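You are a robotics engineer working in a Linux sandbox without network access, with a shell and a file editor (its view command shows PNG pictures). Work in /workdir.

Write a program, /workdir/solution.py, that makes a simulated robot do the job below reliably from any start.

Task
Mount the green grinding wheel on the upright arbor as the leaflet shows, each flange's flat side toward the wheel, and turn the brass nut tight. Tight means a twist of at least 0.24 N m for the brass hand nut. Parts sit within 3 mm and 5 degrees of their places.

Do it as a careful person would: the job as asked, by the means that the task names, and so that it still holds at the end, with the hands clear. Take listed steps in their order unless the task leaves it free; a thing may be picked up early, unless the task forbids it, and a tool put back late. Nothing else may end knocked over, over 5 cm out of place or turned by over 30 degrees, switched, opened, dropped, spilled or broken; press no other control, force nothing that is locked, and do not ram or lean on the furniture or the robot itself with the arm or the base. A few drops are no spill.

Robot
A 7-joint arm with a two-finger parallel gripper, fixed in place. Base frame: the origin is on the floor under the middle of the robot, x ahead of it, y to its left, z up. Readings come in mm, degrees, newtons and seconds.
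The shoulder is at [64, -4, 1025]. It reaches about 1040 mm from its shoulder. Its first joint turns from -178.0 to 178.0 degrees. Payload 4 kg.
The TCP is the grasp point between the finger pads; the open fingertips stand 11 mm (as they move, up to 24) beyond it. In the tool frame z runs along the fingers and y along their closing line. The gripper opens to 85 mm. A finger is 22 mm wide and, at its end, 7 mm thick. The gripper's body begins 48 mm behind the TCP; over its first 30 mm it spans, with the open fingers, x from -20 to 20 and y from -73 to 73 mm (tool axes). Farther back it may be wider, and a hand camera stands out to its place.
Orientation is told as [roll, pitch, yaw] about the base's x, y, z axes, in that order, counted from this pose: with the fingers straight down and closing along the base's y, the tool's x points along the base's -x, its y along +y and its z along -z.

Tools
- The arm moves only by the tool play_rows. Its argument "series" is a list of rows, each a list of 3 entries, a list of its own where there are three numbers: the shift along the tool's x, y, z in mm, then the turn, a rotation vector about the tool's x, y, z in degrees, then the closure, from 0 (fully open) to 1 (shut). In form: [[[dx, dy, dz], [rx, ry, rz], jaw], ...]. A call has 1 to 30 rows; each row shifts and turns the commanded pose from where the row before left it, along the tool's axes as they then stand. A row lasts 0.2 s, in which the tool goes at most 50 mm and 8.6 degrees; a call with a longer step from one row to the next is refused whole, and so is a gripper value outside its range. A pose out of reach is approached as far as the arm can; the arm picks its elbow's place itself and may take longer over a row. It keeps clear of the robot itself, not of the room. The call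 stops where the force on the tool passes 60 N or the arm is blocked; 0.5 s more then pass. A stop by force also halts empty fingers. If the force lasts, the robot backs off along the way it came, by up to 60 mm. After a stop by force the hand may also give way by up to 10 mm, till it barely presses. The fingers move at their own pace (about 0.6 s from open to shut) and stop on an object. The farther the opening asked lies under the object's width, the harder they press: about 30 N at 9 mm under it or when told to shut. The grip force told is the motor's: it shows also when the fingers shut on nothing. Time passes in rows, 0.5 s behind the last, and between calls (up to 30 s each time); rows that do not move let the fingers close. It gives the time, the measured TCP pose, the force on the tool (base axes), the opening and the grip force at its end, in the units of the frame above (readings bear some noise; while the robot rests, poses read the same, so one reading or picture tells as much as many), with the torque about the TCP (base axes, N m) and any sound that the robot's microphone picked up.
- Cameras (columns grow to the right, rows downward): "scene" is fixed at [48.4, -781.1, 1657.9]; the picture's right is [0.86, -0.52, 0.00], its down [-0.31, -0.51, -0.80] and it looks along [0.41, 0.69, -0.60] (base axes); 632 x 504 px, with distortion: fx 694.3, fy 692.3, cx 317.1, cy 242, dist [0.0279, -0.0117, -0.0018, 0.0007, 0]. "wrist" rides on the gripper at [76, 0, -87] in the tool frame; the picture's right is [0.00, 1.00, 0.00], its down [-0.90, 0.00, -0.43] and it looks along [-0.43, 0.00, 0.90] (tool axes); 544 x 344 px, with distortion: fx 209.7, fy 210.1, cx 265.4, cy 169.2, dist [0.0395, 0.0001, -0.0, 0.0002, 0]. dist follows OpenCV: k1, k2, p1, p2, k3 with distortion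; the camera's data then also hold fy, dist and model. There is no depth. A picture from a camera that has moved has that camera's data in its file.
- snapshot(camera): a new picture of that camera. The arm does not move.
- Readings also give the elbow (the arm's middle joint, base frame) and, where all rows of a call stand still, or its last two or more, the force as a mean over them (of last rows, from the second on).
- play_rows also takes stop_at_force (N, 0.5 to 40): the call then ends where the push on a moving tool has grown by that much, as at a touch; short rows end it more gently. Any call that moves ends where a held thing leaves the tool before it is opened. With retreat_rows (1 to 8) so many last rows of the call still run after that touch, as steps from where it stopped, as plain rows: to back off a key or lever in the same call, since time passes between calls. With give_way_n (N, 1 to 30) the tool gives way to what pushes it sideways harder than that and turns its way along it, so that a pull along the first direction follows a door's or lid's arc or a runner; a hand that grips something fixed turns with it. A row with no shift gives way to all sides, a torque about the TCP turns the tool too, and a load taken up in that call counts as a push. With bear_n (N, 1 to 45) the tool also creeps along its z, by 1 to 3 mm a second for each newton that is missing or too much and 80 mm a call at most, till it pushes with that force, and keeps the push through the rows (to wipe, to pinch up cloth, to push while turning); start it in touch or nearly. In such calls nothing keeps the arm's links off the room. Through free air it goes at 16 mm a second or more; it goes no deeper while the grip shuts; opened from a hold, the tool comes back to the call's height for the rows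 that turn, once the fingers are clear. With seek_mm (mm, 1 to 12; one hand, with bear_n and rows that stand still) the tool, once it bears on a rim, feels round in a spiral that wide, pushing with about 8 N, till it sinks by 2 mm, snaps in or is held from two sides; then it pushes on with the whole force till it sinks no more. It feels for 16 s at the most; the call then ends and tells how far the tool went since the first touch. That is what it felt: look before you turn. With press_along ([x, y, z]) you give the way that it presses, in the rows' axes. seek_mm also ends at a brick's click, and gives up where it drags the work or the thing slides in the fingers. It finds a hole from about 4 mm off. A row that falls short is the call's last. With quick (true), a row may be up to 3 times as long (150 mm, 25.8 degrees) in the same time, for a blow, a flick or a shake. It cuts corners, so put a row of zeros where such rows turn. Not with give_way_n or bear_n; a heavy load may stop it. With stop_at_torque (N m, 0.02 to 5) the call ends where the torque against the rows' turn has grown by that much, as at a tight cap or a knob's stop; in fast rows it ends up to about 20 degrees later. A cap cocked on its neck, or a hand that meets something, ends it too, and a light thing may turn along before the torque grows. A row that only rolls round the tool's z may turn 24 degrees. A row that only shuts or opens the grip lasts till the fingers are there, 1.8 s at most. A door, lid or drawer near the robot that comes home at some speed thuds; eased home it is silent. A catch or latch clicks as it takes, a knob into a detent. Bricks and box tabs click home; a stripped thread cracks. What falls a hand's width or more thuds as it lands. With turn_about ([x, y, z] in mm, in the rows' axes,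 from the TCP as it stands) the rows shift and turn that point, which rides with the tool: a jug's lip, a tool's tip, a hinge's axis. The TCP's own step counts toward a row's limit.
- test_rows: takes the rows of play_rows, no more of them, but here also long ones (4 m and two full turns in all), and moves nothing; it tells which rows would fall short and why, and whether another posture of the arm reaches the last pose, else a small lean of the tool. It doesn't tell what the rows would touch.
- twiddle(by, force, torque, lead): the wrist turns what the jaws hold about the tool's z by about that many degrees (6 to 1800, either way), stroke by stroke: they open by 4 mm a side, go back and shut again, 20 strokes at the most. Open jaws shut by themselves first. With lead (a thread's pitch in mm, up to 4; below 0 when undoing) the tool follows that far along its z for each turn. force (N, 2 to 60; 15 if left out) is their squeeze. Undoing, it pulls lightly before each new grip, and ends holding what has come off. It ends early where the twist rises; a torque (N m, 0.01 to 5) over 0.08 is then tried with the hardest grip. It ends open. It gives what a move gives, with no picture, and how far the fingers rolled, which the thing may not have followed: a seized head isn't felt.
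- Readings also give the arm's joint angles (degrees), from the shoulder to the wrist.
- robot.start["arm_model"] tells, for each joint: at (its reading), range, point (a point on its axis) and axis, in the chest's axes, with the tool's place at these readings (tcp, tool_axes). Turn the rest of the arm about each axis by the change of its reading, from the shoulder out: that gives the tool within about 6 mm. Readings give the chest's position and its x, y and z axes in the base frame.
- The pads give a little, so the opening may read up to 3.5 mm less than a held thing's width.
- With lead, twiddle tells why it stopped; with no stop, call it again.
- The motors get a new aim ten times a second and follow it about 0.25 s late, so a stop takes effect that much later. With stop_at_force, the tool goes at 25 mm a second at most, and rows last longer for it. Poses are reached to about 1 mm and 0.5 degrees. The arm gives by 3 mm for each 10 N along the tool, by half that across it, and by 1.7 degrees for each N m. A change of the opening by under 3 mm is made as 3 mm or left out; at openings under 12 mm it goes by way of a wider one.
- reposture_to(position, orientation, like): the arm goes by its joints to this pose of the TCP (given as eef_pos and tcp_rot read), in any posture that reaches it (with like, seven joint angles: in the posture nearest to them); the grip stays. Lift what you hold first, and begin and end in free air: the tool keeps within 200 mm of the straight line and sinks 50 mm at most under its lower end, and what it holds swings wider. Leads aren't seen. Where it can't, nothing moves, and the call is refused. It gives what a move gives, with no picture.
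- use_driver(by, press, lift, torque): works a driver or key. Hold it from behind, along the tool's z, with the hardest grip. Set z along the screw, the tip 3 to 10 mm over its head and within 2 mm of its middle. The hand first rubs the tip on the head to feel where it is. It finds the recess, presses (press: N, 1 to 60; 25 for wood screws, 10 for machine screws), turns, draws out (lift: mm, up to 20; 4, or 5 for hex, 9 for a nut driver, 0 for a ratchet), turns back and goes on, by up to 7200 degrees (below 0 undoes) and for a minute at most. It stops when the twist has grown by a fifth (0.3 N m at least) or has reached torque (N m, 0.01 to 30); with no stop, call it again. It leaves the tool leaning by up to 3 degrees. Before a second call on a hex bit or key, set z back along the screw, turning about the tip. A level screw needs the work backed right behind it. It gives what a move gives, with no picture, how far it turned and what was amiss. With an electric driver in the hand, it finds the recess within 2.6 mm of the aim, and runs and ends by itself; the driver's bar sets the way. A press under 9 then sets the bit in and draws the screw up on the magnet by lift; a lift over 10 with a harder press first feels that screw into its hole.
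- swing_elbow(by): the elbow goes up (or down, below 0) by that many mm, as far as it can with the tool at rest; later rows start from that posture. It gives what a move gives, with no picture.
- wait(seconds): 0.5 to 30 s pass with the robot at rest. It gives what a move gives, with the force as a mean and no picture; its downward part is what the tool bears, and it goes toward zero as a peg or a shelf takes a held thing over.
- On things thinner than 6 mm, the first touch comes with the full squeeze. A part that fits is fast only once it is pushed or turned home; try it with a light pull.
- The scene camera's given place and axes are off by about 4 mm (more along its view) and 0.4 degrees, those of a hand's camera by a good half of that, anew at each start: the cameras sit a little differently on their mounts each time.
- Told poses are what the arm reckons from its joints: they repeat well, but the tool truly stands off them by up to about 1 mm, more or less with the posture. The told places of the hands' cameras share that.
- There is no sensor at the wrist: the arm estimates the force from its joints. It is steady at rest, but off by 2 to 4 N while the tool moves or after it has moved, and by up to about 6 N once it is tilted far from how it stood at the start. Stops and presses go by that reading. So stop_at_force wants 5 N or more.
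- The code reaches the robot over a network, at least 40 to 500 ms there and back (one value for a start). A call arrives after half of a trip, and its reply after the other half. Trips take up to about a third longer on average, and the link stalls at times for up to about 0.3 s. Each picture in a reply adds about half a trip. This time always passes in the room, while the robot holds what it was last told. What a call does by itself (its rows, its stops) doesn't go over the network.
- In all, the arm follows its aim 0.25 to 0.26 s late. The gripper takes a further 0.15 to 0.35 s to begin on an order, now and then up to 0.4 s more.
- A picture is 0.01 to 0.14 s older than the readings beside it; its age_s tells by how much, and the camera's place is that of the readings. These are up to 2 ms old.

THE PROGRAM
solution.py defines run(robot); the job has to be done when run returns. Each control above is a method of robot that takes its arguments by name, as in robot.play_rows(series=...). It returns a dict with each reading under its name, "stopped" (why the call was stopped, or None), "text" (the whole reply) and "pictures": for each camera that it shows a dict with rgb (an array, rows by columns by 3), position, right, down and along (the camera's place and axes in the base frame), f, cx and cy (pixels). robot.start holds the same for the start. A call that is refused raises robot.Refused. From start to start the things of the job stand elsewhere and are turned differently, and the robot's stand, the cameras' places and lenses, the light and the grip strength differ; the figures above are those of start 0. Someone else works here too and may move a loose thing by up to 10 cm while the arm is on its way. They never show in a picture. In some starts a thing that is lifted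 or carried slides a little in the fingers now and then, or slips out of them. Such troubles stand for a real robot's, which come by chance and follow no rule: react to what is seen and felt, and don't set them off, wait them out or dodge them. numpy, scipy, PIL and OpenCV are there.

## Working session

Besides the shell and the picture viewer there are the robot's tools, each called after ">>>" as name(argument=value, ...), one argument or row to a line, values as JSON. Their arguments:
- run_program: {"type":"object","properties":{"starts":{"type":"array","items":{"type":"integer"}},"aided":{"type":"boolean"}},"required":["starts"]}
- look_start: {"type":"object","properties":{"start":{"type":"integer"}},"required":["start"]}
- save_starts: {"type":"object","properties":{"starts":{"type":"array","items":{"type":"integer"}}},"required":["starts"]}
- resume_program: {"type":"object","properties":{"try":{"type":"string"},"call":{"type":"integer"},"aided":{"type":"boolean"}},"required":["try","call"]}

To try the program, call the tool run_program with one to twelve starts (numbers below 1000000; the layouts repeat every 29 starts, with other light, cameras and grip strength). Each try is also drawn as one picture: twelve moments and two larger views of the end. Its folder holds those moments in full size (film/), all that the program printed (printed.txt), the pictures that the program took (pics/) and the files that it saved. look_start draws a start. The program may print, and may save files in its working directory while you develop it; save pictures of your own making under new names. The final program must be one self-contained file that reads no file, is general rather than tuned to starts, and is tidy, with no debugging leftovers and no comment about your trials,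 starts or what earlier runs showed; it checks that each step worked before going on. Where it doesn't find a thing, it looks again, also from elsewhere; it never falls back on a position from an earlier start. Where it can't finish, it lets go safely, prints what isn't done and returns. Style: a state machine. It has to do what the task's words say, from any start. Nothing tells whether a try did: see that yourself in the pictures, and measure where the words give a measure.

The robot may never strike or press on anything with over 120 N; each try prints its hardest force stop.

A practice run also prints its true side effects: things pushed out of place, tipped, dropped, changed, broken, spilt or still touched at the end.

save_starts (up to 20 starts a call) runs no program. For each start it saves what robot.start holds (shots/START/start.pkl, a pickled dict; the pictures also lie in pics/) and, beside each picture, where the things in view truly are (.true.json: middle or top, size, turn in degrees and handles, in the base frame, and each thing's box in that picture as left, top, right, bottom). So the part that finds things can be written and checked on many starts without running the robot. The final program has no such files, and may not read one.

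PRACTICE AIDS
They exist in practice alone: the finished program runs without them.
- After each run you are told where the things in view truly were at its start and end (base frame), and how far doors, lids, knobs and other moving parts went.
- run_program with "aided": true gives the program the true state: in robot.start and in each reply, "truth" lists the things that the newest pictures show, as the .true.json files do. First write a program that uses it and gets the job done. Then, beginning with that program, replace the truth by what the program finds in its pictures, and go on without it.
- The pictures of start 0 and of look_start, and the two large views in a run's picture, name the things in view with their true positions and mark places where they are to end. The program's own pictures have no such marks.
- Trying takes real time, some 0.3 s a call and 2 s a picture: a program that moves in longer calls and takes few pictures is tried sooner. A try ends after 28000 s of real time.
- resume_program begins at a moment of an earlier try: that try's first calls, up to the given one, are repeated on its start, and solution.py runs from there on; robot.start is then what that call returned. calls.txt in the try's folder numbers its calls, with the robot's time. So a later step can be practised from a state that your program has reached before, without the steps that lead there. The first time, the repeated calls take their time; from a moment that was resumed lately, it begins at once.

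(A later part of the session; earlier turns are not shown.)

```bash
cd /workdir; ls; wc -l src/*; cat build.sh; cat ev.sh; cat moved.sh
```

```text
__pycache__
build.sh
dev
drops.sh
ev.sh
moved.sh
pics
runs
seg.sh
shots
solution.py
src
start0
sum.sh
tr.sh
   10 src/00_head.py
   42 src/05_parts.py
  121 src/10_geometry.py
  165 src/20_view.py
  282 src/30_find.py
   97 src/35_fallen.py
  165 src/40_arm.py
  179 src/50_bench.py
   64 src/55_wheel.py
  504 src/60_job.py
 1629 total
#!/bin/bash
cd /workdir
if [ "$1" = final ]; then
  python3 - <<'P'
import glob
parts=[]
for f in sorted(glob.glob('src/[0-9]*.py')):
    parts.append(''.join(l for l in open(f) if not l.rstrip().endswith('#D')).strip('\n'))
open('solution.py','w').write('\n\n\n'.join(parts)+'\n')
P
else
  for f in src/[0-9]*.py; do cat $f; echo; echo; done > solution.py; sed "s/@@DEV@@/_DROP=(); _MOST=2; _PL=0; _PC=.8; _SEED=0; $1/" dev/tail.py >> solution.py
fi
python3 -m py_compile solution.py && wc -l solution.py
#!/bin/bash
# ev.sh RUN : setbacks, one line per start
cd /workdir
for d in $(ls -d runs/$1_start* | sort -t t -k3 -n); do
  echo "${d#runs/}: $(tail -1 $d/printed.txt | sed 's/The wheel is mounted and the nut is tight./OK/' | cut -c1-90) f$(grep -h '^# felt' $d/trace.txt | cut -c8- | tr ' \n' '/ ') s$(grep -c seek_mm $d/trace.txt) $(awk '/^[0-9]/{n=$1} /^# STATE/{s=$3} /^# SETBACK/{$1="";$2="";sub(/^ +(the )?/,"");printf "[%s %s]",n,$0}' $d/trace.txt | cut -c1-${W:-200})"
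done
#!/bin/bash
# moved.sh RUN : when the stands moved
cd /workdir; python3 - $1 <<'P'
import pickle,glob,sys,numpy as np
for d in sorted(glob.glob(f'runs/{sys.argv[1]}_start*')):
    D=pickle.load(open(d+'/log.pkl','rb')); last={}; out=[]
    for e in D['log']:
        for t in e.get('truth',[]):
            n=t['name']
            if any(k in n for k in('tray','rest','prop','leaflet')):
                if n in last and np.linalg.norm(np.subtract(t['centre'],last[n][0]))>2.5: out.append(f"{n.split()[-1]} {np.subtract(t['centre'],last[n][0])[:2]} {last[n][1]}-{e['tag']} {e['state']}")
                last[n]=(t['centre'],e['tag'])
    if out: print(d[5:],'; '.join(out))
P
```

```bash
cd /workdir; cat src/00_head.py src/05_parts.py src/10_geometry.py src/20_view.py
```

```text
import itertools
import math
from dataclasses import dataclass, replace
from typing import NamedTuple

import cv2
import numpy as np
from scipy import ndimage
from scipy.spatial.transform import Rotation

# ---------------------------------------------------------------- the kit, in mm


@dataclass(frozen=True, eq=False)
class Kind:
    name: str
    radius: float
    height: float
    hole: tuple            # circles that show in pictures, as (radius, height): the hole's upper edge,
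    rim: tuple             # the side's upper edge
    heel: tuple            # and the side's lower edge
    tint: tuple            # see tint_of, against the grey of the bench
    seats: tuple = (0.0,)  # heights over the bench at which it may lie
    boss: tuple = ()       # the outer edge of the nut's boss

    @property
    def opening(self):
        """How far the fingers open to pass round it."""
        return 2 * self.radius + 12

    def half_height(self, axis):
        """How far it reaches under its middle when its axis has this direction."""
        return self.radius * math.hypot(axis[0], axis[1]) + self.height / 2 * abs(axis[2])


LOWER_FLANGE = Kind("lower flange", 25.0, 13.0, (6.4, 12.3), (24.85, 13.0), (24.8, 4.4), (0.01, 0.01))
UPPER_FLANGE = Kind("upper flange", 25.0, 13.0, (6.4, 12.1), (24.9, 8.8), (24.8, 0.0), (0.01, 0.01))
BLOTTER = Kind("blotter", 27.0, 0.8, (6.8, 0.9), (26.95, 0.7), (27.0, 0.0), (0.9, -0.12), (18.0,))
BUSH = Kind("bush", 15.5, 18.8, (6.4, 18.5), (15.35, 18.2), (15.35, 0.8), (-0.38, 0.5))
WHEEL = Kind("wheel", 50.0, 20.0, (16.0, 20.0), (50.0, 20.0), (50.0, 0.0), (-0.17, -0.13), (30.0,))
NUT = Kind("nut", 17.3, 17.0, (6.35, 16.8), (16.85, 17.0), (17.45, 4.6), (0.25, -0.75), boss=(12.8, 0.0))
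UPTURNED_NUT = replace(NUT, rim=(16.95, 12.6), heel=(17.3, 0.5), boss=(12.8, 17.0))
FLANGES = (LOWER_FLANGE, UPPER_FLANGE)
OTHER_WAY_UP = {LOWER_FLANGE: UPPER_FLANGE, UPPER_FLANGE: LOWER_FLANGE, NUT: UPTURNED_NUT, UPTURNED_NUT: NUT}
LEAFLET_ORDER = (LOWER_FLANGE, BLOTTER, BUSH, WHEEL, BLOTTER, UPPER_FLANGE, NUT)
KINDS = FLANGES + (BLOTTER, BUSH, WHEEL, NUT)

BASE_TINT, TRAY_TINT = (-0.24, 0.21), (0.85, -0.75)
BASE_HALF, BASE_TOP, TRAY_HEIGHT = 55.0, 10.0, 30.0
SHOULDER, ARBOR_TIP, SHAFT_RADIUS = 50.0, 116.5, 5.85

THREAD_PITCH, THREAD_TRAVEL = 1.75, 10.5
# ---------------------------------------------------------------- geometry

UP = np.array([0.0, 0.0, 1.0])
FINGERS_DOWN = np.diag([-1.0, 1.0, -1.0])
CAMERA = np.array([76.0, 0.0, -87.0])
HAND_BOXES = (((-30, 30), (-42, 42), (-90, -64)),       # palm
              ((-40, 40), (-42, 42), (-150, -90)),      # gripper body
              ((60, 100), (-24, 24), (-120, -80)),      # hand camera
              ((-65, -40), (-25, 25), (-150, -95)),     # box behind the gripper
              ((40, 85), (-46, 46), (-185, -145)))      # vision module


def turn(rotvec):
    """Rotation matrix of a rotation vector in degrees."""
    return cv2.Rodrigues(np.radians(np.asarray(rotvec, float)))[0]


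def turn_between(a, b):
    """Rotation vector in degrees, in the axes a, that takes the axes a to b."""
    return Rotation.from_matrix(a.T @ b).as_rotvec(degrees=True)


def axes_of(rpy):
    return Rotation.from_euler("xyz", rpy, degrees=True).as_matrix() @ FINGERS_DOWN


def rpy_of(axes):
    return Rotation.from_matrix(axes @ FINGERS_DOWN).as_euler("xyz", degrees=True)


def upright(yaw, lean=0.0):
    """Tool axes with the fingers down, leaning about their closing line."""
    return axes_of([0, 0, yaw]) @ turn([0, lean, 0])


def yaw_of(axes):
    return math.degrees(math.atan2(-axes[0, 1], axes[1, 1]))


def lean_of(axes):
    return math.degrees(math.asin(axes[2, 0]))


def sideways(heading, dip, side):
    """Tool axes for a pinch from the side: the fingers point along the heading,
    dip below the level and close vertically; side is +1 with the tool's y up."""
    return axes_of([0, 0, heading - 90 * side]) @ turn([-side * (90 - dip), 0, 0])


def level(heading):
    return np.array([math.cos(math.radians(heading)), math.sin(math.radians(heading)), 0.0])


def at(xy, z):
    return np.array([xy[0], xy[1], z], float)


def apart(a, b):
    """Distance in plan."""
    return math.hypot(a[0] - b[0], a[1] - b[1])


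def wrap(angle):
    return (angle + 180.0) % 360.0 - 180.0


def knuckle_angle(width):
    return math.acos((width / 2 - 5.7) / 57.5) - math.atan2(44, 37)


def tip_reach(width):
    """How far the fingertips stand beyond the TCP at this opening."""
    a = knuckle_angle(width)
    return 37 * math.sin(a) + 44 * math.cos(a) - 33


def hand_blocks(width):
    """The hand as convex blocks, each given by its corners in the tool's axes."""
    a, tip, pad = knuckle_angle(width), tip_reach(width), width / 2
    knuckle = (30.6 + 31.5 * math.cos(a) + 3.8 * math.sin(a),
               31.5 * math.sin(a) - 3.8 * math.cos(a) - 83.5)
    outlines = [
        (11, [(pad, tip), (pad + 7.5, tip), (pad + 15, tip - 38), (pad, tip - 38)]),
        (14, [(pad, tip - 38), (pad + 15, tip - 36), (pad + 31, tip - 47), (pad + 31, tip - 56),
              (pad, tip - 52)]),
        (14, [(pad + 31, tip - 47), (knuckle[0] + 6, knuckle[1] + 2),
              (knuckle[0] + 4, knuckle[1] - 6), (30, -92), (pad + 18, tip - 52)]),
        (20, [(pad + 2, tip - 42), (pad + 11, tip - 39), (pad + 14, tip - 47), (20, -82), (8, -76)]),
    ]
    blocks = [np.array([(x, s * y, z) for y, z in outline for x in (-half, half)])
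              for half, outline in outlines for s in (-1, 1)]
    return blocks + [np.array(list(itertools.product(*box)), float) for box in HAND_BOXES]


def hand_points(width):
    """Points all over the hand and the wrist, in the tool's axes."""
    share = np.linspace(0, 1, 10)[:, None, None]
    points = [ring(UP * z, 47 if z > -265 else 62, count=20)[0] for z in range(-360, -150, 15)]
    for block in hand_blocks(width):
        a, b = np.triu_indices(len(block), 1)
        points.append((block[a] * share + block[b] * (1 - share)).reshape(-1, 3))
    for (x0, x1), (y0, y1), (_, z) in HAND_BOXES:
        points.append(np.mgrid[x0:x1:8, y0:y1:8, z:z + 1].reshape(3, -1).T)
    return np.unique(np.round(np.vstack(points), 1), axis=0)


class Solid(NamedTuple):
    """An upright cylinder; with half sizes, a block whose corners are rounded by the radius."""
    middle: np.ndarray
    radius: float
    foot: float
    top: float
    half: tuple = (0.0, 0.0)
    heading: float = 0.0

    def gap(self, points):
        """Least distance of the points; below zero where one lies inside."""
        local = (points - self.middle) @ np.stack([level(self.heading), level(self.heading + 90)], 1)
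        side = np.linalg.norm(np.maximum(np.abs(local) - self.half, 0), axis=1) - self.radius
        over = np.maximum(points[:, 2] - self.top, self.foot - points[:, 2])
        return np.where((side > 0) & (over > 0), np.hypot(side, over), np.maximum(side, over)).min()
# ---------------------------------------------------------------- pictures


def tint_of(rgb):
    """Log ratios red/green and blue/green, which shadows hardly change."""
    log = np.log(rgb + 4.0)
    return np.stack([log[..., 0] - log[..., 1], log[..., 2] - log[..., 1]], -1)


class View:
    """A picture with its camera; it maps points of the base frame to pixels."""

    def __init__(self, picture, mount=None, hand=None):
        self.rgb = cv2.GaussianBlur(picture["rgb"].astype(np.float32), (0, 0), 0.6)
        self.told_place = np.array(picture["position"], float)
        self.told_axes = np.array([picture[k] for k in ("right", "down", "along")], float).T
        self.focal = np.array([picture["f"], picture.get("fy", picture["f"])])
        self.middle = np.array([picture["cx"], picture["cy"]])
        self.dist = picture.get("dist", np.zeros(5))
        self.remount(np.zeros(6) if mount is None else mount)
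        self.clear = np.zeros(self.rgb.shape[:2], np.uint8)
        self.clear[3:-3, 3:-3] = 1
        if hand is not None:
            self.blank_hand(*hand)

    def remount(self, mount):
        """Apply the camera's mounting error: a shift and a turn in its own axes."""
        self.place = self.told_place + self.told_axes @ mount[:3]
        self.axes = self.told_axes @ turn(mount[3:])

    def blank_hand(self, place, axes, width):
        palm = np.array(list(itertools.product((-30, 30), (-30, 30), (-64,))), float)
        for block in hand_blocks(width)[:8] + [palm]:
            corners = np.round(self.pixels(block @ axes.T + place)).astype(np.int32)
            cv2.fillConvexPoly(self.clear, cv2.convexHull(corners), 0)
        self.clear = cv2.erode(self.clear, np.ones((3, 3), np.uint8))

    def pixels(self, points):
        local = (points - self.place) @ self.axes
        depth = np.maximum(local[..., 2], 1e-3)
        x, y = local[..., 0] / depth, local[..., 1] / depth
        k1, k2, p1, p2, k3 = self.dist
        r2 = np.minimum(x * x + y * y, 3.0)
        bulge = 1 + r2 * (k1 + r2 * (k2 + r2 * k3))
        u = x * bulge + 2 * p1 * x * y + p2 * (r2 + 2 * x * x)
        v = y * bulge + p1 * (r2 + 2 * y * y) + 2 * p2 * x * y
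        return np.clip(np.stack([u, v], -1) * self.focal + self.middle, -9000, 9000)

    def colours(self, pixels):
        grid = pixels.reshape(len(pixels), -1, 2).astype(np.float32)
        rgb = cv2.remap(self.rgb, grid[..., 0], grid[..., 1], cv2.INTER_CUBIC)
        return np.maximum(rgb, 0).reshape(pixels.shape[:-1] + (3,))

    def plan(self, middle, half, step=1.0):
        """The level plane round middle as seen from above: points, colours and what is in sight."""
        x, y = np.mgrid[-half[0]:half[0]:step, -half[1]:half[1]:step]
        points = middle + np.stack([x, y, 0 * x], -1)
        pixels = self.pixels(points)
        return points, self.colours(pixels), self.shows(pixels)

    def shows(self, pixels):
        rows, columns = self.clear.shape
        index = np.clip(np.round(pixels).astype(int), 0, [columns - 1, rows - 1])
        return self.clear[index[..., 1], index[..., 0]] > 0

    def edges(self, points, tangents, reach):
        """The colour edge next to each point of an outline: its pixel, normal and strength."""
        here = self.pixels(points)
        along = self.pixels(points + 0.1 * tangents) - here
        along /= np.linalg.norm(along, axis=1, keepdims=True) + 1e-9
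        normal = along[:, ::-1] * [1, -1]
        steps = np.arange(-reach - 1, reach + 1.01, 0.25)
        line = here[:, None] + steps[None, :, None] * normal[:, None]
        profile = sum(self.colours(line + k * along[:, None]) for k in (-0.8, 0, 0.8)) / 3
        slope = np.linalg.norm(profile[:, 6:] - profile[:, :-6], axis=2)
        peak = (slope[:, 1:-1] >= slope[:, :-2]) & (slope[:, 1:-1] > slope[:, 2:])
        merit = slope[:, 1:-1] * peak / (1 + (steps[4:-4] / reach) ** 2)
        best, row = merit.argmax(1), np.arange(len(points))
        a, b, c = (slope[row, best + k] for k in range(3))
        offset = steps[4:-4][best] + 0.125 * np.clip((c - a) / np.maximum(2 * b - a - c, 1e-6), -1, 1)
        found = here + offset[:, None] * normal
        contrast = b / (np.linalg.norm(profile.mean(1), axis=1) + 40)
        return found, normal, contrast * (merit.max(1) > 0) * self.shows(found)


def hidden(eye, points, posts):
    """Which points lie behind any of these upright cylinders."""
    behind = np.zeros(len(points), bool)
    ray = eye - points
    flat = np.maximum((ray[:, :2] ** 2).sum(1), 1e-9)
    rise = np.where(np.abs(ray[:, 2]) < 1e-6, 1e-6, ray[:, 2])
    for post in posts:
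        ends = np.sort([(post.foot - points[:, 2]) / rise, (post.top - points[:, 2]) / rise], 0)
        first, last = np.maximum(ends[0], 0), np.minimum(ends[1], 1)
        to_middle = post.middle[:2] - points[:, :2]
        nearest = np.clip((to_middle * ray[:, :2]).sum(1) / flat, first, last)
        miss = np.linalg.norm(to_middle - nearest[:, None] * ray[:, :2], axis=1)
        behind |= (first < last) & (miss < post.radius)
    return behind


def frame_about(axis):
    """Two unit vectors square to an axis."""
    u = np.array([axis[2], 0.0, -axis[0]]) / math.hypot(axis[0], axis[2])
    v = np.array([axis[1] * u[2], axis[2] * u[0] - axis[0] * u[2], -axis[1] * u[0]])
    return u, v


def ring(middle, radius, axis=UP, count=72):
    """Points and tangents of a circle."""
    u, v = frame_about(axis)
    angle = np.arange(count)[:, None] * (2 * np.pi / count)
    cos, sin = np.cos(angle), np.sin(angle)
    return middle + radius * (cos * u + sin * v), cos * v - sin * u


def flanks(view, middle, radius, low, high, axis=UP, count=12):
    """Points and tangents of the two lines that bound a cylinder's side in a view."""
    u, v = frame_about(axis)
    a, b = (view.place - middle) @ u, (view.place - middle) @ v
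    opening = math.acos(min(radius / max(math.hypot(a, b), 1e-6), 0.99))
    rise = (low + (high - low) * np.arange(count)[:, None] / (count - 1)) * axis
    lines = [middle + radius * (math.cos(angle) * u + math.sin(angle) * v) + rise
             for angle in (math.atan2(b, a) - opening, math.atan2(b, a) + opening)]
    return np.vstack(lines), np.tile(axis, (2 * count, 1))


def fit_outline(views, outline, guess, spread, reaches=(4, 2, 1.5), posts=()):
    """Adjust a model's parameters until its outline lies on the edges in the views.

    outline(parameters, view) gives curves as (points, tangents, which of them can be seen);
    posts may hide more; spread is how far each parameter may lie from the guess.
    Returns the parameters and the share of the outline in sight that an edge bears out.
    """
    def curves(value, view):
        return [np.concatenate(column) for column in zip(*outline(value, view))]

    guess, spread = np.array(guess, float), np.array(spread, float)
    value, share = guess, 0.0
    for reach in reaches:
        matches, in_sight = [], 0
        for view in views:
            points, tangents, seen = curves(value, view)
            seen = seen & ~hidden(view.place, points, posts) & view.shows(view.pixels(points))
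            found, normal, contrast = view.edges(points, tangents, reach)
            use = seen & (contrast > 0.03)
            in_sight += seen.sum()
            if use.any():
                matches.append((view, use, found[use], normal[use]))
        if sum(len(match[2]) for match in matches) < 16:
            return value, 0.0

        def misses(trial):
            return np.concatenate([((view.pixels(curves(trial, view)[0][use]) - found) * normal).sum(1)
                                   for view, use, found, normal in matches])

        miss = misses(value)
        slopes = np.stack([misses(value + step) - miss for step in np.diag(spread * 1e-3)], 1) * 1e3
        for _ in range(4):
            weight = 1 / ((reach / 5) ** 2 + miss ** 2)
            step = np.linalg.solve(slopes.T @ (slopes * weight[:, None]) + np.eye(len(value)),
                                   slopes.T @ (weight * miss) + (value - guess) / spread)
            value, miss = value - spread * step, miss - slopes @ step
        share = np.exp(-(miss / 0.8) ** 2).sum() / in_sight
    return value, share
```

```bash
cd /workdir; cat src/30_find.py src/35_fallen.py
```

```text
# ---------------------------------------------------------------- finding things


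@dataclass(eq=False)
class Part:
    kind: Kind
    foot: np.ndarray       # middle of the underside
    axis: np.ndarray
    quality: float = 1.0
    views: tuple = ()      # those that agree on it

    def middle(self):
        return self.foot + self.axis * self.kind.height / 2

    def other_way_up(self):
        """The same body, told from its other face."""
        return replace(self, kind=OTHER_WAY_UP.get(self.kind, self.kind), axis=-self.axis,
                       foot=self.foot + self.axis * self.kind.height)

    def tilt(self):
        return math.degrees(math.acos(np.clip(self.axis[2], -1, 1)))

    def solid(self, margin=0.0):
        return Solid(self.foot, self.kind.radius + margin, self.foot[2], self.foot[2] + self.kind.height)


def has_tint(tint, wanted):
    """Whether tints, taken against the bench's grey, match the wanted one."""
    wanted = np.array(wanted)
    size = np.linalg.norm(wanted)
    if size < 0.05:
        return np.linalg.norm(tint - wanted, axis=-1) < 0.11
    along = tint @ wanted / size
    across = np.abs(tint @ (wanted[::-1] * [1, -1])) / size
    return (along > 0.45 * size) & (along < 1.9 * size) & (across < 0.3 * along + 0.03)


def bench_grey(rgb, shown):
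    """The tint of the bare bench in a plan, which is the camera's colour cast."""
    tint = tint_of(rgb)
    pale = shown & (rgb.min(-1) > 0.6 * np.percentile(rgb.min(-1)[shown], 80))
    return np.median(tint[pale], 0)


def spot_arbor(view, middle, half):
    """Where the arbor's square blue base shows best in a view, or None."""
    points, rgb, shown = view.plan(at(middle, middle[2] + BASE_TOP), half, 2.0)
    if shown.sum() < 2000:
        return None
    blue = (has_tint(tint_of(rgb) - bench_grey(rgb, shown), BASE_TINT) & shown).astype(np.float32)
    score = 2 * cv2.blur(blue, (55, 55)) - cv2.blur(blue, (71, 71))
    best = np.unravel_index(score.argmax(), score.shape)
    return at(points[best], middle[2]) if score[best] > 0.5 else None


def arbor_outline(view, foot, heading, bare=True):
    """The outline of the base and the shaft and, while nothing is mounted, of the column."""
    def curve(points, tangents, *posts):
        return points, tangents, ~hidden(view.place, points, posts)

    def post(radius, low, high):
        return Solid(foot, radius, foot[2] + low, foot[2] + high)

    shaft = post(SHAFT_RADIUS + 2, 0, ARBOR_TIP + 2)
    span = np.linspace(-BASE_HALF + 4, BASE_HALF - 4, 30)[:, None]
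    edges, tangents = [], []
    for k in range(4):
        out, along = level(heading + 90 * k), level(heading + 90 * k + 90)
        faces_camera = (view.place - foot) @ out > BASE_HALF
        edges.append(foot + BASE_HALF * out + span * along + UP * (0 if faces_camera else BASE_TOP))
        tangents.append(np.tile(along, (len(span), 1)))
    curves = [curve(np.vstack(edges), np.vstack(tangents), post(20, 0, SHOULDER), shaft),
              curve(*flanks(view, foot, SHAFT_RADIUS, 60, 92)),
              curve(*ring(foot + UP * ARBOR_TIP, 5, count=20))]
    if bare:
        curves += [curve(*ring(foot + UP * SHOULDER, 13, count=40), shaft),
                   curve(*ring(foot + UP * 38, 18, count=40), post(14.5, 40, 51), shaft)]
    return curves


def part_outline(view, kind, foot, axis=UP, swell=0.0):
    """The edges of a part that can show: its hole, its rim and what faces the camera of its side.
    Blur makes a part look a little larger or smaller than it is, by swell."""
    if (view.place - foot) @ axis < -5:
        kind, foot, axis = OTHER_WAY_UP.get(kind, kind), foot + axis * kind.height, -axis
    from_above = bool((view.place - foot) @ axis > kind.height + 5)
    thicker = 0.0 if from_above else swell

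    def circle(radius, height, count, always):
        middle = foot + axis * height
        points, tangents = ring(middle, radius, axis, count)
        return points, tangents, always | (((view.place - points) * (points - middle)).sum(1) > 0)

    count = int(2.4 * kind.radius) + 20
    hole = circle(*kind.hole, 60 if kind in FLANGES else 36, True)
    curves = [(*hole[:2], hole[2] & from_above),
              circle(kind.rim[0] + swell, kind.rim[1] + thicker, count, from_above)]
    if kind.boss:
        points, tangents, seen = circle(*kind.boss, 48, from_above)
        curves.append((points, tangents, seen & (kind is UPTURNED_NUT or not from_above)))
    if kind.height > 2:
        count, side_on = int(kind.rim[1] - kind.heel[1]), not from_above or abs(axis[2]) < 0.5
        curves += [circle(kind.heel[0] + swell, kind.heel[1] - thicker, len(curves[1][0]), False),
                   (*flanks(view, foot, kind.radius + swell, kind.heel[1] + 2, kind.rim[1] - 2, axis, count),
                    np.full(2 * count, side_on))]
    return curves


def roundness(rgb, shown, radii, step):
    """For each radius, how well edges run round every point of a plan at that distance."""
    log = cv2.GaussianBlur(np.log(rgb + 12.0), (0, 0), 1.0)
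    gx, gy = (np.gradient(log, step, axis=k) for k in (0, 1))
    power = (gx * gx + gy * gy).sum(-1) + 3 * 0.012 ** 2
    cos2 = (gx * gx - gy * gy).sum(-1) / power * shown
    sin2 = 2 * (gx * gy).sum(-1) / power * shown
    scores = []
    for radius in radii:
        n = int((radius + 4) / step)
        x, y = np.mgrid[-n:n + 1, -n:n + 1] * step
        band = np.exp(-0.5 * ((np.hypot(x, y) - radius) / 1.2) ** 2)
        band /= band.sum()
        angle = 2 * np.arctan2(y, x)
        scores.append(cv2.filter2D(cos2, -1, band * np.cos(angle))
                      + cv2.filter2D(sin2, -1, band * np.sin(angle)))
    return scores


def peaks_of(score, least, most):
    """Indices of the highest peaks of a map."""
    peaks = np.argwhere((score == ndimage.maximum_filter(score, 25)) & (score > least))
    return sorted(map(tuple, peaks), key=lambda peak: -score[peak])[:most]


def spot_parts(view, kind, grey, middle, half, most=3):
    """Likely places of the underside's middle for a part lying level at middle's height."""
    top = (kind.hole[1] + kind.rim[1]) / 2
    points, rgb, shown = view.plan(middle + UP * top, np.add(half, kind.radius + 4))
    outer, inner = roundness(rgb, shown, (kind.rim[0], kind.hole[0]), 1.0)
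    n = int(kind.radius)
    distance = np.hypot(*np.mgrid[-n:n + 1, -n:n + 1])
    face = ((distance > kind.hole[0] + 2) & (distance < kind.radius - 2)).astype(float)
    coloured = (has_tint(tint_of(rgb) - grey, kind.tint) & shown & (rgb.max(-1) > 18)).astype(float)
    cover = cv2.filter2D(coloured, -1, face / face.sum())
    inner = ndimage.maximum_filter(inner, 3)
    score = np.sqrt(np.maximum(outer, 0) * np.maximum(inner, 0)) * np.clip(cover * 2 - 0.5, 0, 1)
    return [points[peak] - UP * top for peak in peaks_of(score, 0.22, most)]


def fit_part(views, kind, foot, posts=(), rise=0.5, reaches=(3, 2, 1.5), axis=UP):
    """Refine the place of a part; its height may be off by about rise."""
    foot, quality = fit_outline(views, lambda foot, view: part_outline(view, kind, foot, axis),
                                foot, (5, 5, rise), reaches, posts)
    return Part(kind, foot, axis, quality, tuple(views))


def sight_part(views, kind, foot, posts):
    """Fit a part in each view by itself, since views from afar disagree by some millimetres."""
    fits = sorted((fit_part([view], kind, foot, posts, 0.1) for view in views), key=lambda part: -part.quality)
    best = fits[0]
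    agreeing = [part for part in fits if part.quality > 0.5 and apart(part.foot, best.foot) < 7]
    if len(agreeing) < 2:
        return replace(best, quality=best.quality * (1 if len(views) == 1 else 0.75))
    return Part(kind, np.mean([part.foot for part in agreeing], 0), UP,
                (best.quality + agreeing[1].quality) / 2, tuple(part.views[0] for part in agreeing))


def shading(view, foot, posts):
    """How unevenly a flange's top is lit: a dome has a highlight, a flat side has none."""
    points = np.vstack([ring(foot + UP * 12, radius, count=24)[0] for radius in (10, 14, 18, 21)])
    pixels = view.pixels(points)
    light = view.colours(pixels).mean(-1)[view.shows(pixels) & ~hidden(view.place, points, posts)]
    if len(light) < 70:
        return math.inf
    return np.subtract(*np.percentile(light, [95, 5])) / (np.median(light) + 1)


def fit_flange(views, foot, posts):
    flat_up, dome_up = (sight_part(views, kind, foot, posts) for kind in FLANGES)
    uneven = min(min(shading(view, flat_up.foot, posts) for view in flat_up.views + dome_up.views), 0.6)
    return dome_up if uneven - 0.3 + 2 * (dome_up.quality - flat_up.quality) > 0 else flat_up


def scan(views, grey, middle, half, posts, least=0.55):
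    """The parts that lie round middle, the surest first."""
    fits = []
    for kind in KINDS[1:]:
        seeds = []
        for view, seat in itertools.product(views, kind.seats):
            for seed in spot_parts(view, kind, grey, middle + UP * seat, half):
                if all(np.linalg.norm(seed - other) > 6 for other in seeds):
                    seeds.append(seed)
        fits += [fit_flange(views, seed, posts) if kind in FLANGES else sight_part(views, kind, seed, posts)
                 for seed in seeds]
    parts = []
    for part in sorted(fits, key=lambda part: -part.quality):
        if part.quality > least and all(apart(part.foot, other.foot) > 25 for other in parts):
            parts.append(part)
    return parts


def spot_tray(views, grey, middle, half):
    """The orange tray as a solid; its ground plan looks orange at the heights of both its foot and its rim."""
    tray = False
    for view in views:
        orange = True
        for height in (0, TRAY_HEIGHT):
            points, rgb, shown = view.plan(middle + UP * height, half, 3.0)
            orange = orange & has_tint(tint_of(rgb) - grey, TRAY_TINT) & shown
        tray = tray | orange
    labels, count = ndimage.label(ndimage.binary_opening(tray, iterations=2))
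    sizes = np.bincount(labels.ravel())[1:]
    if count == 0 or sizes.max() < 800:
        return []
    centre, size, heading = cv2.minAreaRect(points[labels == sizes.argmax() + 1][:, :2].astype(np.float32))
    return [Solid(at(centre, middle[2]), 4, middle[2], middle[2] + TRAY_HEIGHT + 2, tuple(np.divide(size, 2)), heading)]


def calibrate(views, parallel, guess):
    """The hand camera's mounting error, the arbor's foot and its base's heading.

    The camera's turn and the arbor's place come from the parallel views, in which the hand is
    turned as for mounting; the camera's shift shows only where the hand is turned otherwise."""
    def outline(value, view):
        view.remount(value[:6])
        return arbor_outline(view, value[6:9], value[9])

    value, share = [0] * 6 + [*guess, 0], 0.0
    for these, shift, twist, reaches in ((views, 3, 0.4, (8, 5, 3, 2)), (parallel, 0.01, 0.4, (2, 1.5)),
                                         (views, 3, 0.002, (2, 1.5)), (parallel, 0.01, 0.4, (2, 1.5))):
        value, share = fit_outline(these, outline, value, [shift] * 3 + [twist] * 3 + [10, 10, 10, 3], reaches)
        note('calib', value, share)  #D
    for view in views:
        view.remount(value[:6])
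    return value[:6], value[6:9], value[9], share


def fit_arbor(view, foot, heading, posts, bare):
    """Refine the arbor's place, which the arm's errors shift a little with its posture."""
    found, share = fit_outline([view], lambda foot, view: arbor_outline(view, foot, heading, bare),
                               foot, (1.5, 1.5, 0.7), (3, 2, 1.5), posts)
    note('arbor', found - foot, share)  #D
    return found if share > 0.5 else foot


def shows_colour(view, part, grey, posts=()):
    """Whether the view has the part's colour where its top or, from the side, its rim should be."""
    kind = part.kind
    if (view.place - part.foot) @ part.axis > kind.height + 15:
        points = ring(part.foot + part.axis * kind.rim[1], 0.3 * kind.hole[0] + 0.7 * kind.radius, part.axis)[0]
    else:
        points = ring(part.middle(), 0.6 * kind.radius, part.axis)[0]
    pixels = view.pixels(points)
    seen = view.shows(pixels) & ~hidden(view.place, points, posts)
    if seen.sum() < 10:
        return False
    tint = np.median(tint_of(view.colours(pixels[seen])), 0) - grey
    note('tint', kind.name, tint)  #D
    return np.linalg.norm(tint) < 0.3 if kind in FLANGES else bool(has_tint(tint, kind.tint))


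def fit_held(view, part, axes, posts=()):
    """Where a part sits between the pads; it may have slid or tipped from where it was."""
    kind = part.kind

    def pose(value):
        axis = turn(axes[:, 0 if kind is WHEEL else 1] * value[3]) @ part.axis
        return part.middle() + axes @ value[:3] - axis * kind.height / 2, axis

    def fit(guess, spread, reaches):
        return fit_outline([view], lambda value, view: part_outline(view, kind, *pose(value), value[4]),
                           guess, spread, reaches, posts)

    if kind is WHEEL:
        in_place = fit([0, 0, 0, 0, -0.35], [2, 2, 2, 0.6, 0.15], (5, 3, 2, 1.5))
    else:
        in_place = fit(np.zeros(5), [1, 1, 0.4, 0.6, 0.12], (3, 2, 1.5))
    guesses = [(x, 0, z, tip, in_place[0][4]) for x, z, tip in (
        (0, 0, 0), (0, 4, 0), (0, 8, 0), (0, -4, 0), (5, 0, 0), (-5, 0, 0), (0, 2, 14), (0, 2, -14))]
    slid = max((fit(guess, [2, 1, 4, 6, 0.12], (6, 4, 2, 1.5)) for guess in guesses), key=lambda found: found[1])
    note('held', kind.name, in_place, slid)  #D
    value, share = slid if slid[1] > in_place[1] + 0.1 else in_place
    return Part(kind, *pose(value), share)
# ---------------------------------------------------------------- finding a part that has fallen


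def spot_changes(before, after, middle, half, posts, most=3):
    """Places where the later of two sets of like views has new edges, the strongest first."""
    maps = []
    for pair in zip(before, after):
        edges, usable = [], True
        for view in pair:
            points, rgb, shown = view.plan(middle, half, 2.0)
            edges.append(np.sqrt(np.square(np.gradient(np.log(rgb + 12.0), axis=(0, 1))).sum(0).mean(-1)))
            usable = usable & shown & ~hidden(view.place, points.reshape(-1, 3), posts).reshape(shown.shape)
        usable = ndimage.binary_erosion(usable, iterations=2)
        new = np.clip(edges[1] - 1.2 * ndimage.maximum_filter(edges[0], 3) - 0.015, 0, 0.06) * usable
        weight = cv2.GaussianBlur(usable.astype(float), (0, 0), 7)
        maps.append(np.ma.masked_where(weight < 0.6, cv2.GaussianBlur(new, (0, 0), 7) / np.maximum(weight, 0.6)))
    maps = np.ma.array(maps)
    score = np.exp(np.ma.log(maps + 5e-4).mean(0)).filled(0) * (maps.count(0) > 1)
    return [points[peak] for peak in peaks_of(score, 0.007, most)]


def edge_field(view):
    """For each pixel, the clearness and the doubled angle of the edge that runs through it."""
    gy, gx = np.gradient(cv2.GaussianBlur(np.log(view.rgb + 12.0), (0, 0), 0.7), axis=(0, 1))
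    power = (gx * gx + gy * gy).sum(-1) + 3 * 0.015 ** 2
    field = np.stack([(gy * gy - gx * gx).sum(-1), -2 * (gx * gy).sum(-1)], -1)
    return (field * (view.clear / power)[..., None]).astype(np.float32)


def attitudes(kind):
    """Directions that a part's axis may have; where its sides are alike, half of them will do."""
    for tilt, count in ((0, 1), (12, 6), (24, 10), (40, 12), (62, 12), (90, 20),
                        (118, 12), (140, 12), (156, 10), (168, 6), (180, 1)):
        if tilt <= 90 or kind in OTHER_WAY_UP:
            yield from (turn(level(7 + 360 * k / count) * tilt) @ UP for k in range(count))


def guess_poses(views, kind, near, posts):
    """The poses near a place on the bench whose outlines match the views best, with their scores.
    A part on its rim scores less, so the best such poses are always among them."""
    span = np.arange(-20, 21, 2.5)
    shifts = np.array(list(itertools.product(span, span, (0, 4, 8, 12, 18, 30))))
    fields = [edge_field(view) for view in views]
    guesses = []
    for axis in attitudes(kind):
        middle = near + UP * kind.half_height(axis)
        foot, score = middle - axis * kind.height / 2, np.zeros(len(shifts))
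        for view, field in zip(views, fields):
            points, tangents, seen = map(np.concatenate, zip(*part_outline(view, kind, foot, axis)))
            use = np.flatnonzero(seen & ~hidden(view.place, points, posts))[::2]
            if len(use) < 10:
                continue
            here = view.pixels(points[use])
            dx, dy = (view.pixels(points[use] + 0.1 * tangents[use]) - here).T
            wanted = np.stack([dx * dx - dy * dy, 2 * dx * dy], 1) / (dx * dx + dy * dy + 1e-12)[:, None]
            scale = np.linalg.norm(middle - view.place) / np.linalg.norm(middle + shifts - view.place, axis=1)
            pixels = view.pixels(middle + shifts)[:, None] + (here - view.pixels(middle)) * scale[:, None, None]
            found = cv2.remap(field, pixels.astype(np.float32), None, cv2.INTER_LINEAR)
            score += found.reshape(len(shifts), -1) @ wanted.ravel() / (len(use) * len(views))
        guesses.append(Part(kind, foot + shifts[score.argmax()], axis, score.max()))
    guesses.sort(key=lambda part: -part.quality)
    return guesses[:5] + [part for part in guesses[5:] if abs(part.axis[2]) < 0.1][:2]


def fit_pose(views, guess, posts):
    """Refine the place and the attitude of a part."""
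    kind, (u, v) = guess.kind, frame_about(guess.axis)

    def pose(value):
        axis = turn(u * value[3] + v * value[4]) @ guess.axis
        return value[:3] - axis * kind.height / 2, axis

    value, share = fit_outline(views, lambda value, view: part_outline(view, kind, *pose(value)),
                               [*guess.middle(), 0, 0], (4, 4, 4, 8, 8), (3, 2, 1.5), posts)
    part = Part(kind, *pose(value), share, tuple(views))
    return part if part.axis[2] > 0 else part.other_way_up()


def find_lying(views, kind, near, grey, posts):
    """A part of this kind that lies in any attitude near a place on the bench, or None."""
    views = [view for view in views
             if view.shows(view.pixels(near)) and not hidden(view.place, near[None] + UP * 12, posts)[0]]
    if len(views) < 2:
        return None
    guesses = guess_poses(views, kind, near, posts)
    part = max((fit_pose(views, guess, posts) for guess in guesses), key=lambda part: part.quality)
    if kind is NUT:
        # The nut's sides differ in little but the boss, whose faint edge seldom shows in full.
        plain, bossed = (fit_pose(views, replace(part, kind=side), posts) for side in (NUT, UPTURNED_NUT))
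        part = bossed if bossed.quality > plain.quality - 0.11 else plain
    elif kind in FLANGES and part.tilt() < 12:
        part = fit_pose(views, Part(fit_flange(views, part.foot, posts).kind, part.foot, UP), posts)
    coloured = sum(shows_colour(view, part, grey, posts) for view in views)
    note('lying', near, part, part.axis, guesses[0].quality, coloured, len(views))  #D
    if guesses[0].quality < 0.32 or part.quality < 0.52 or 2 * coloured <= len(views):
        return None
    return replace(part, quality=part.quality * guesses[0].quality)
```

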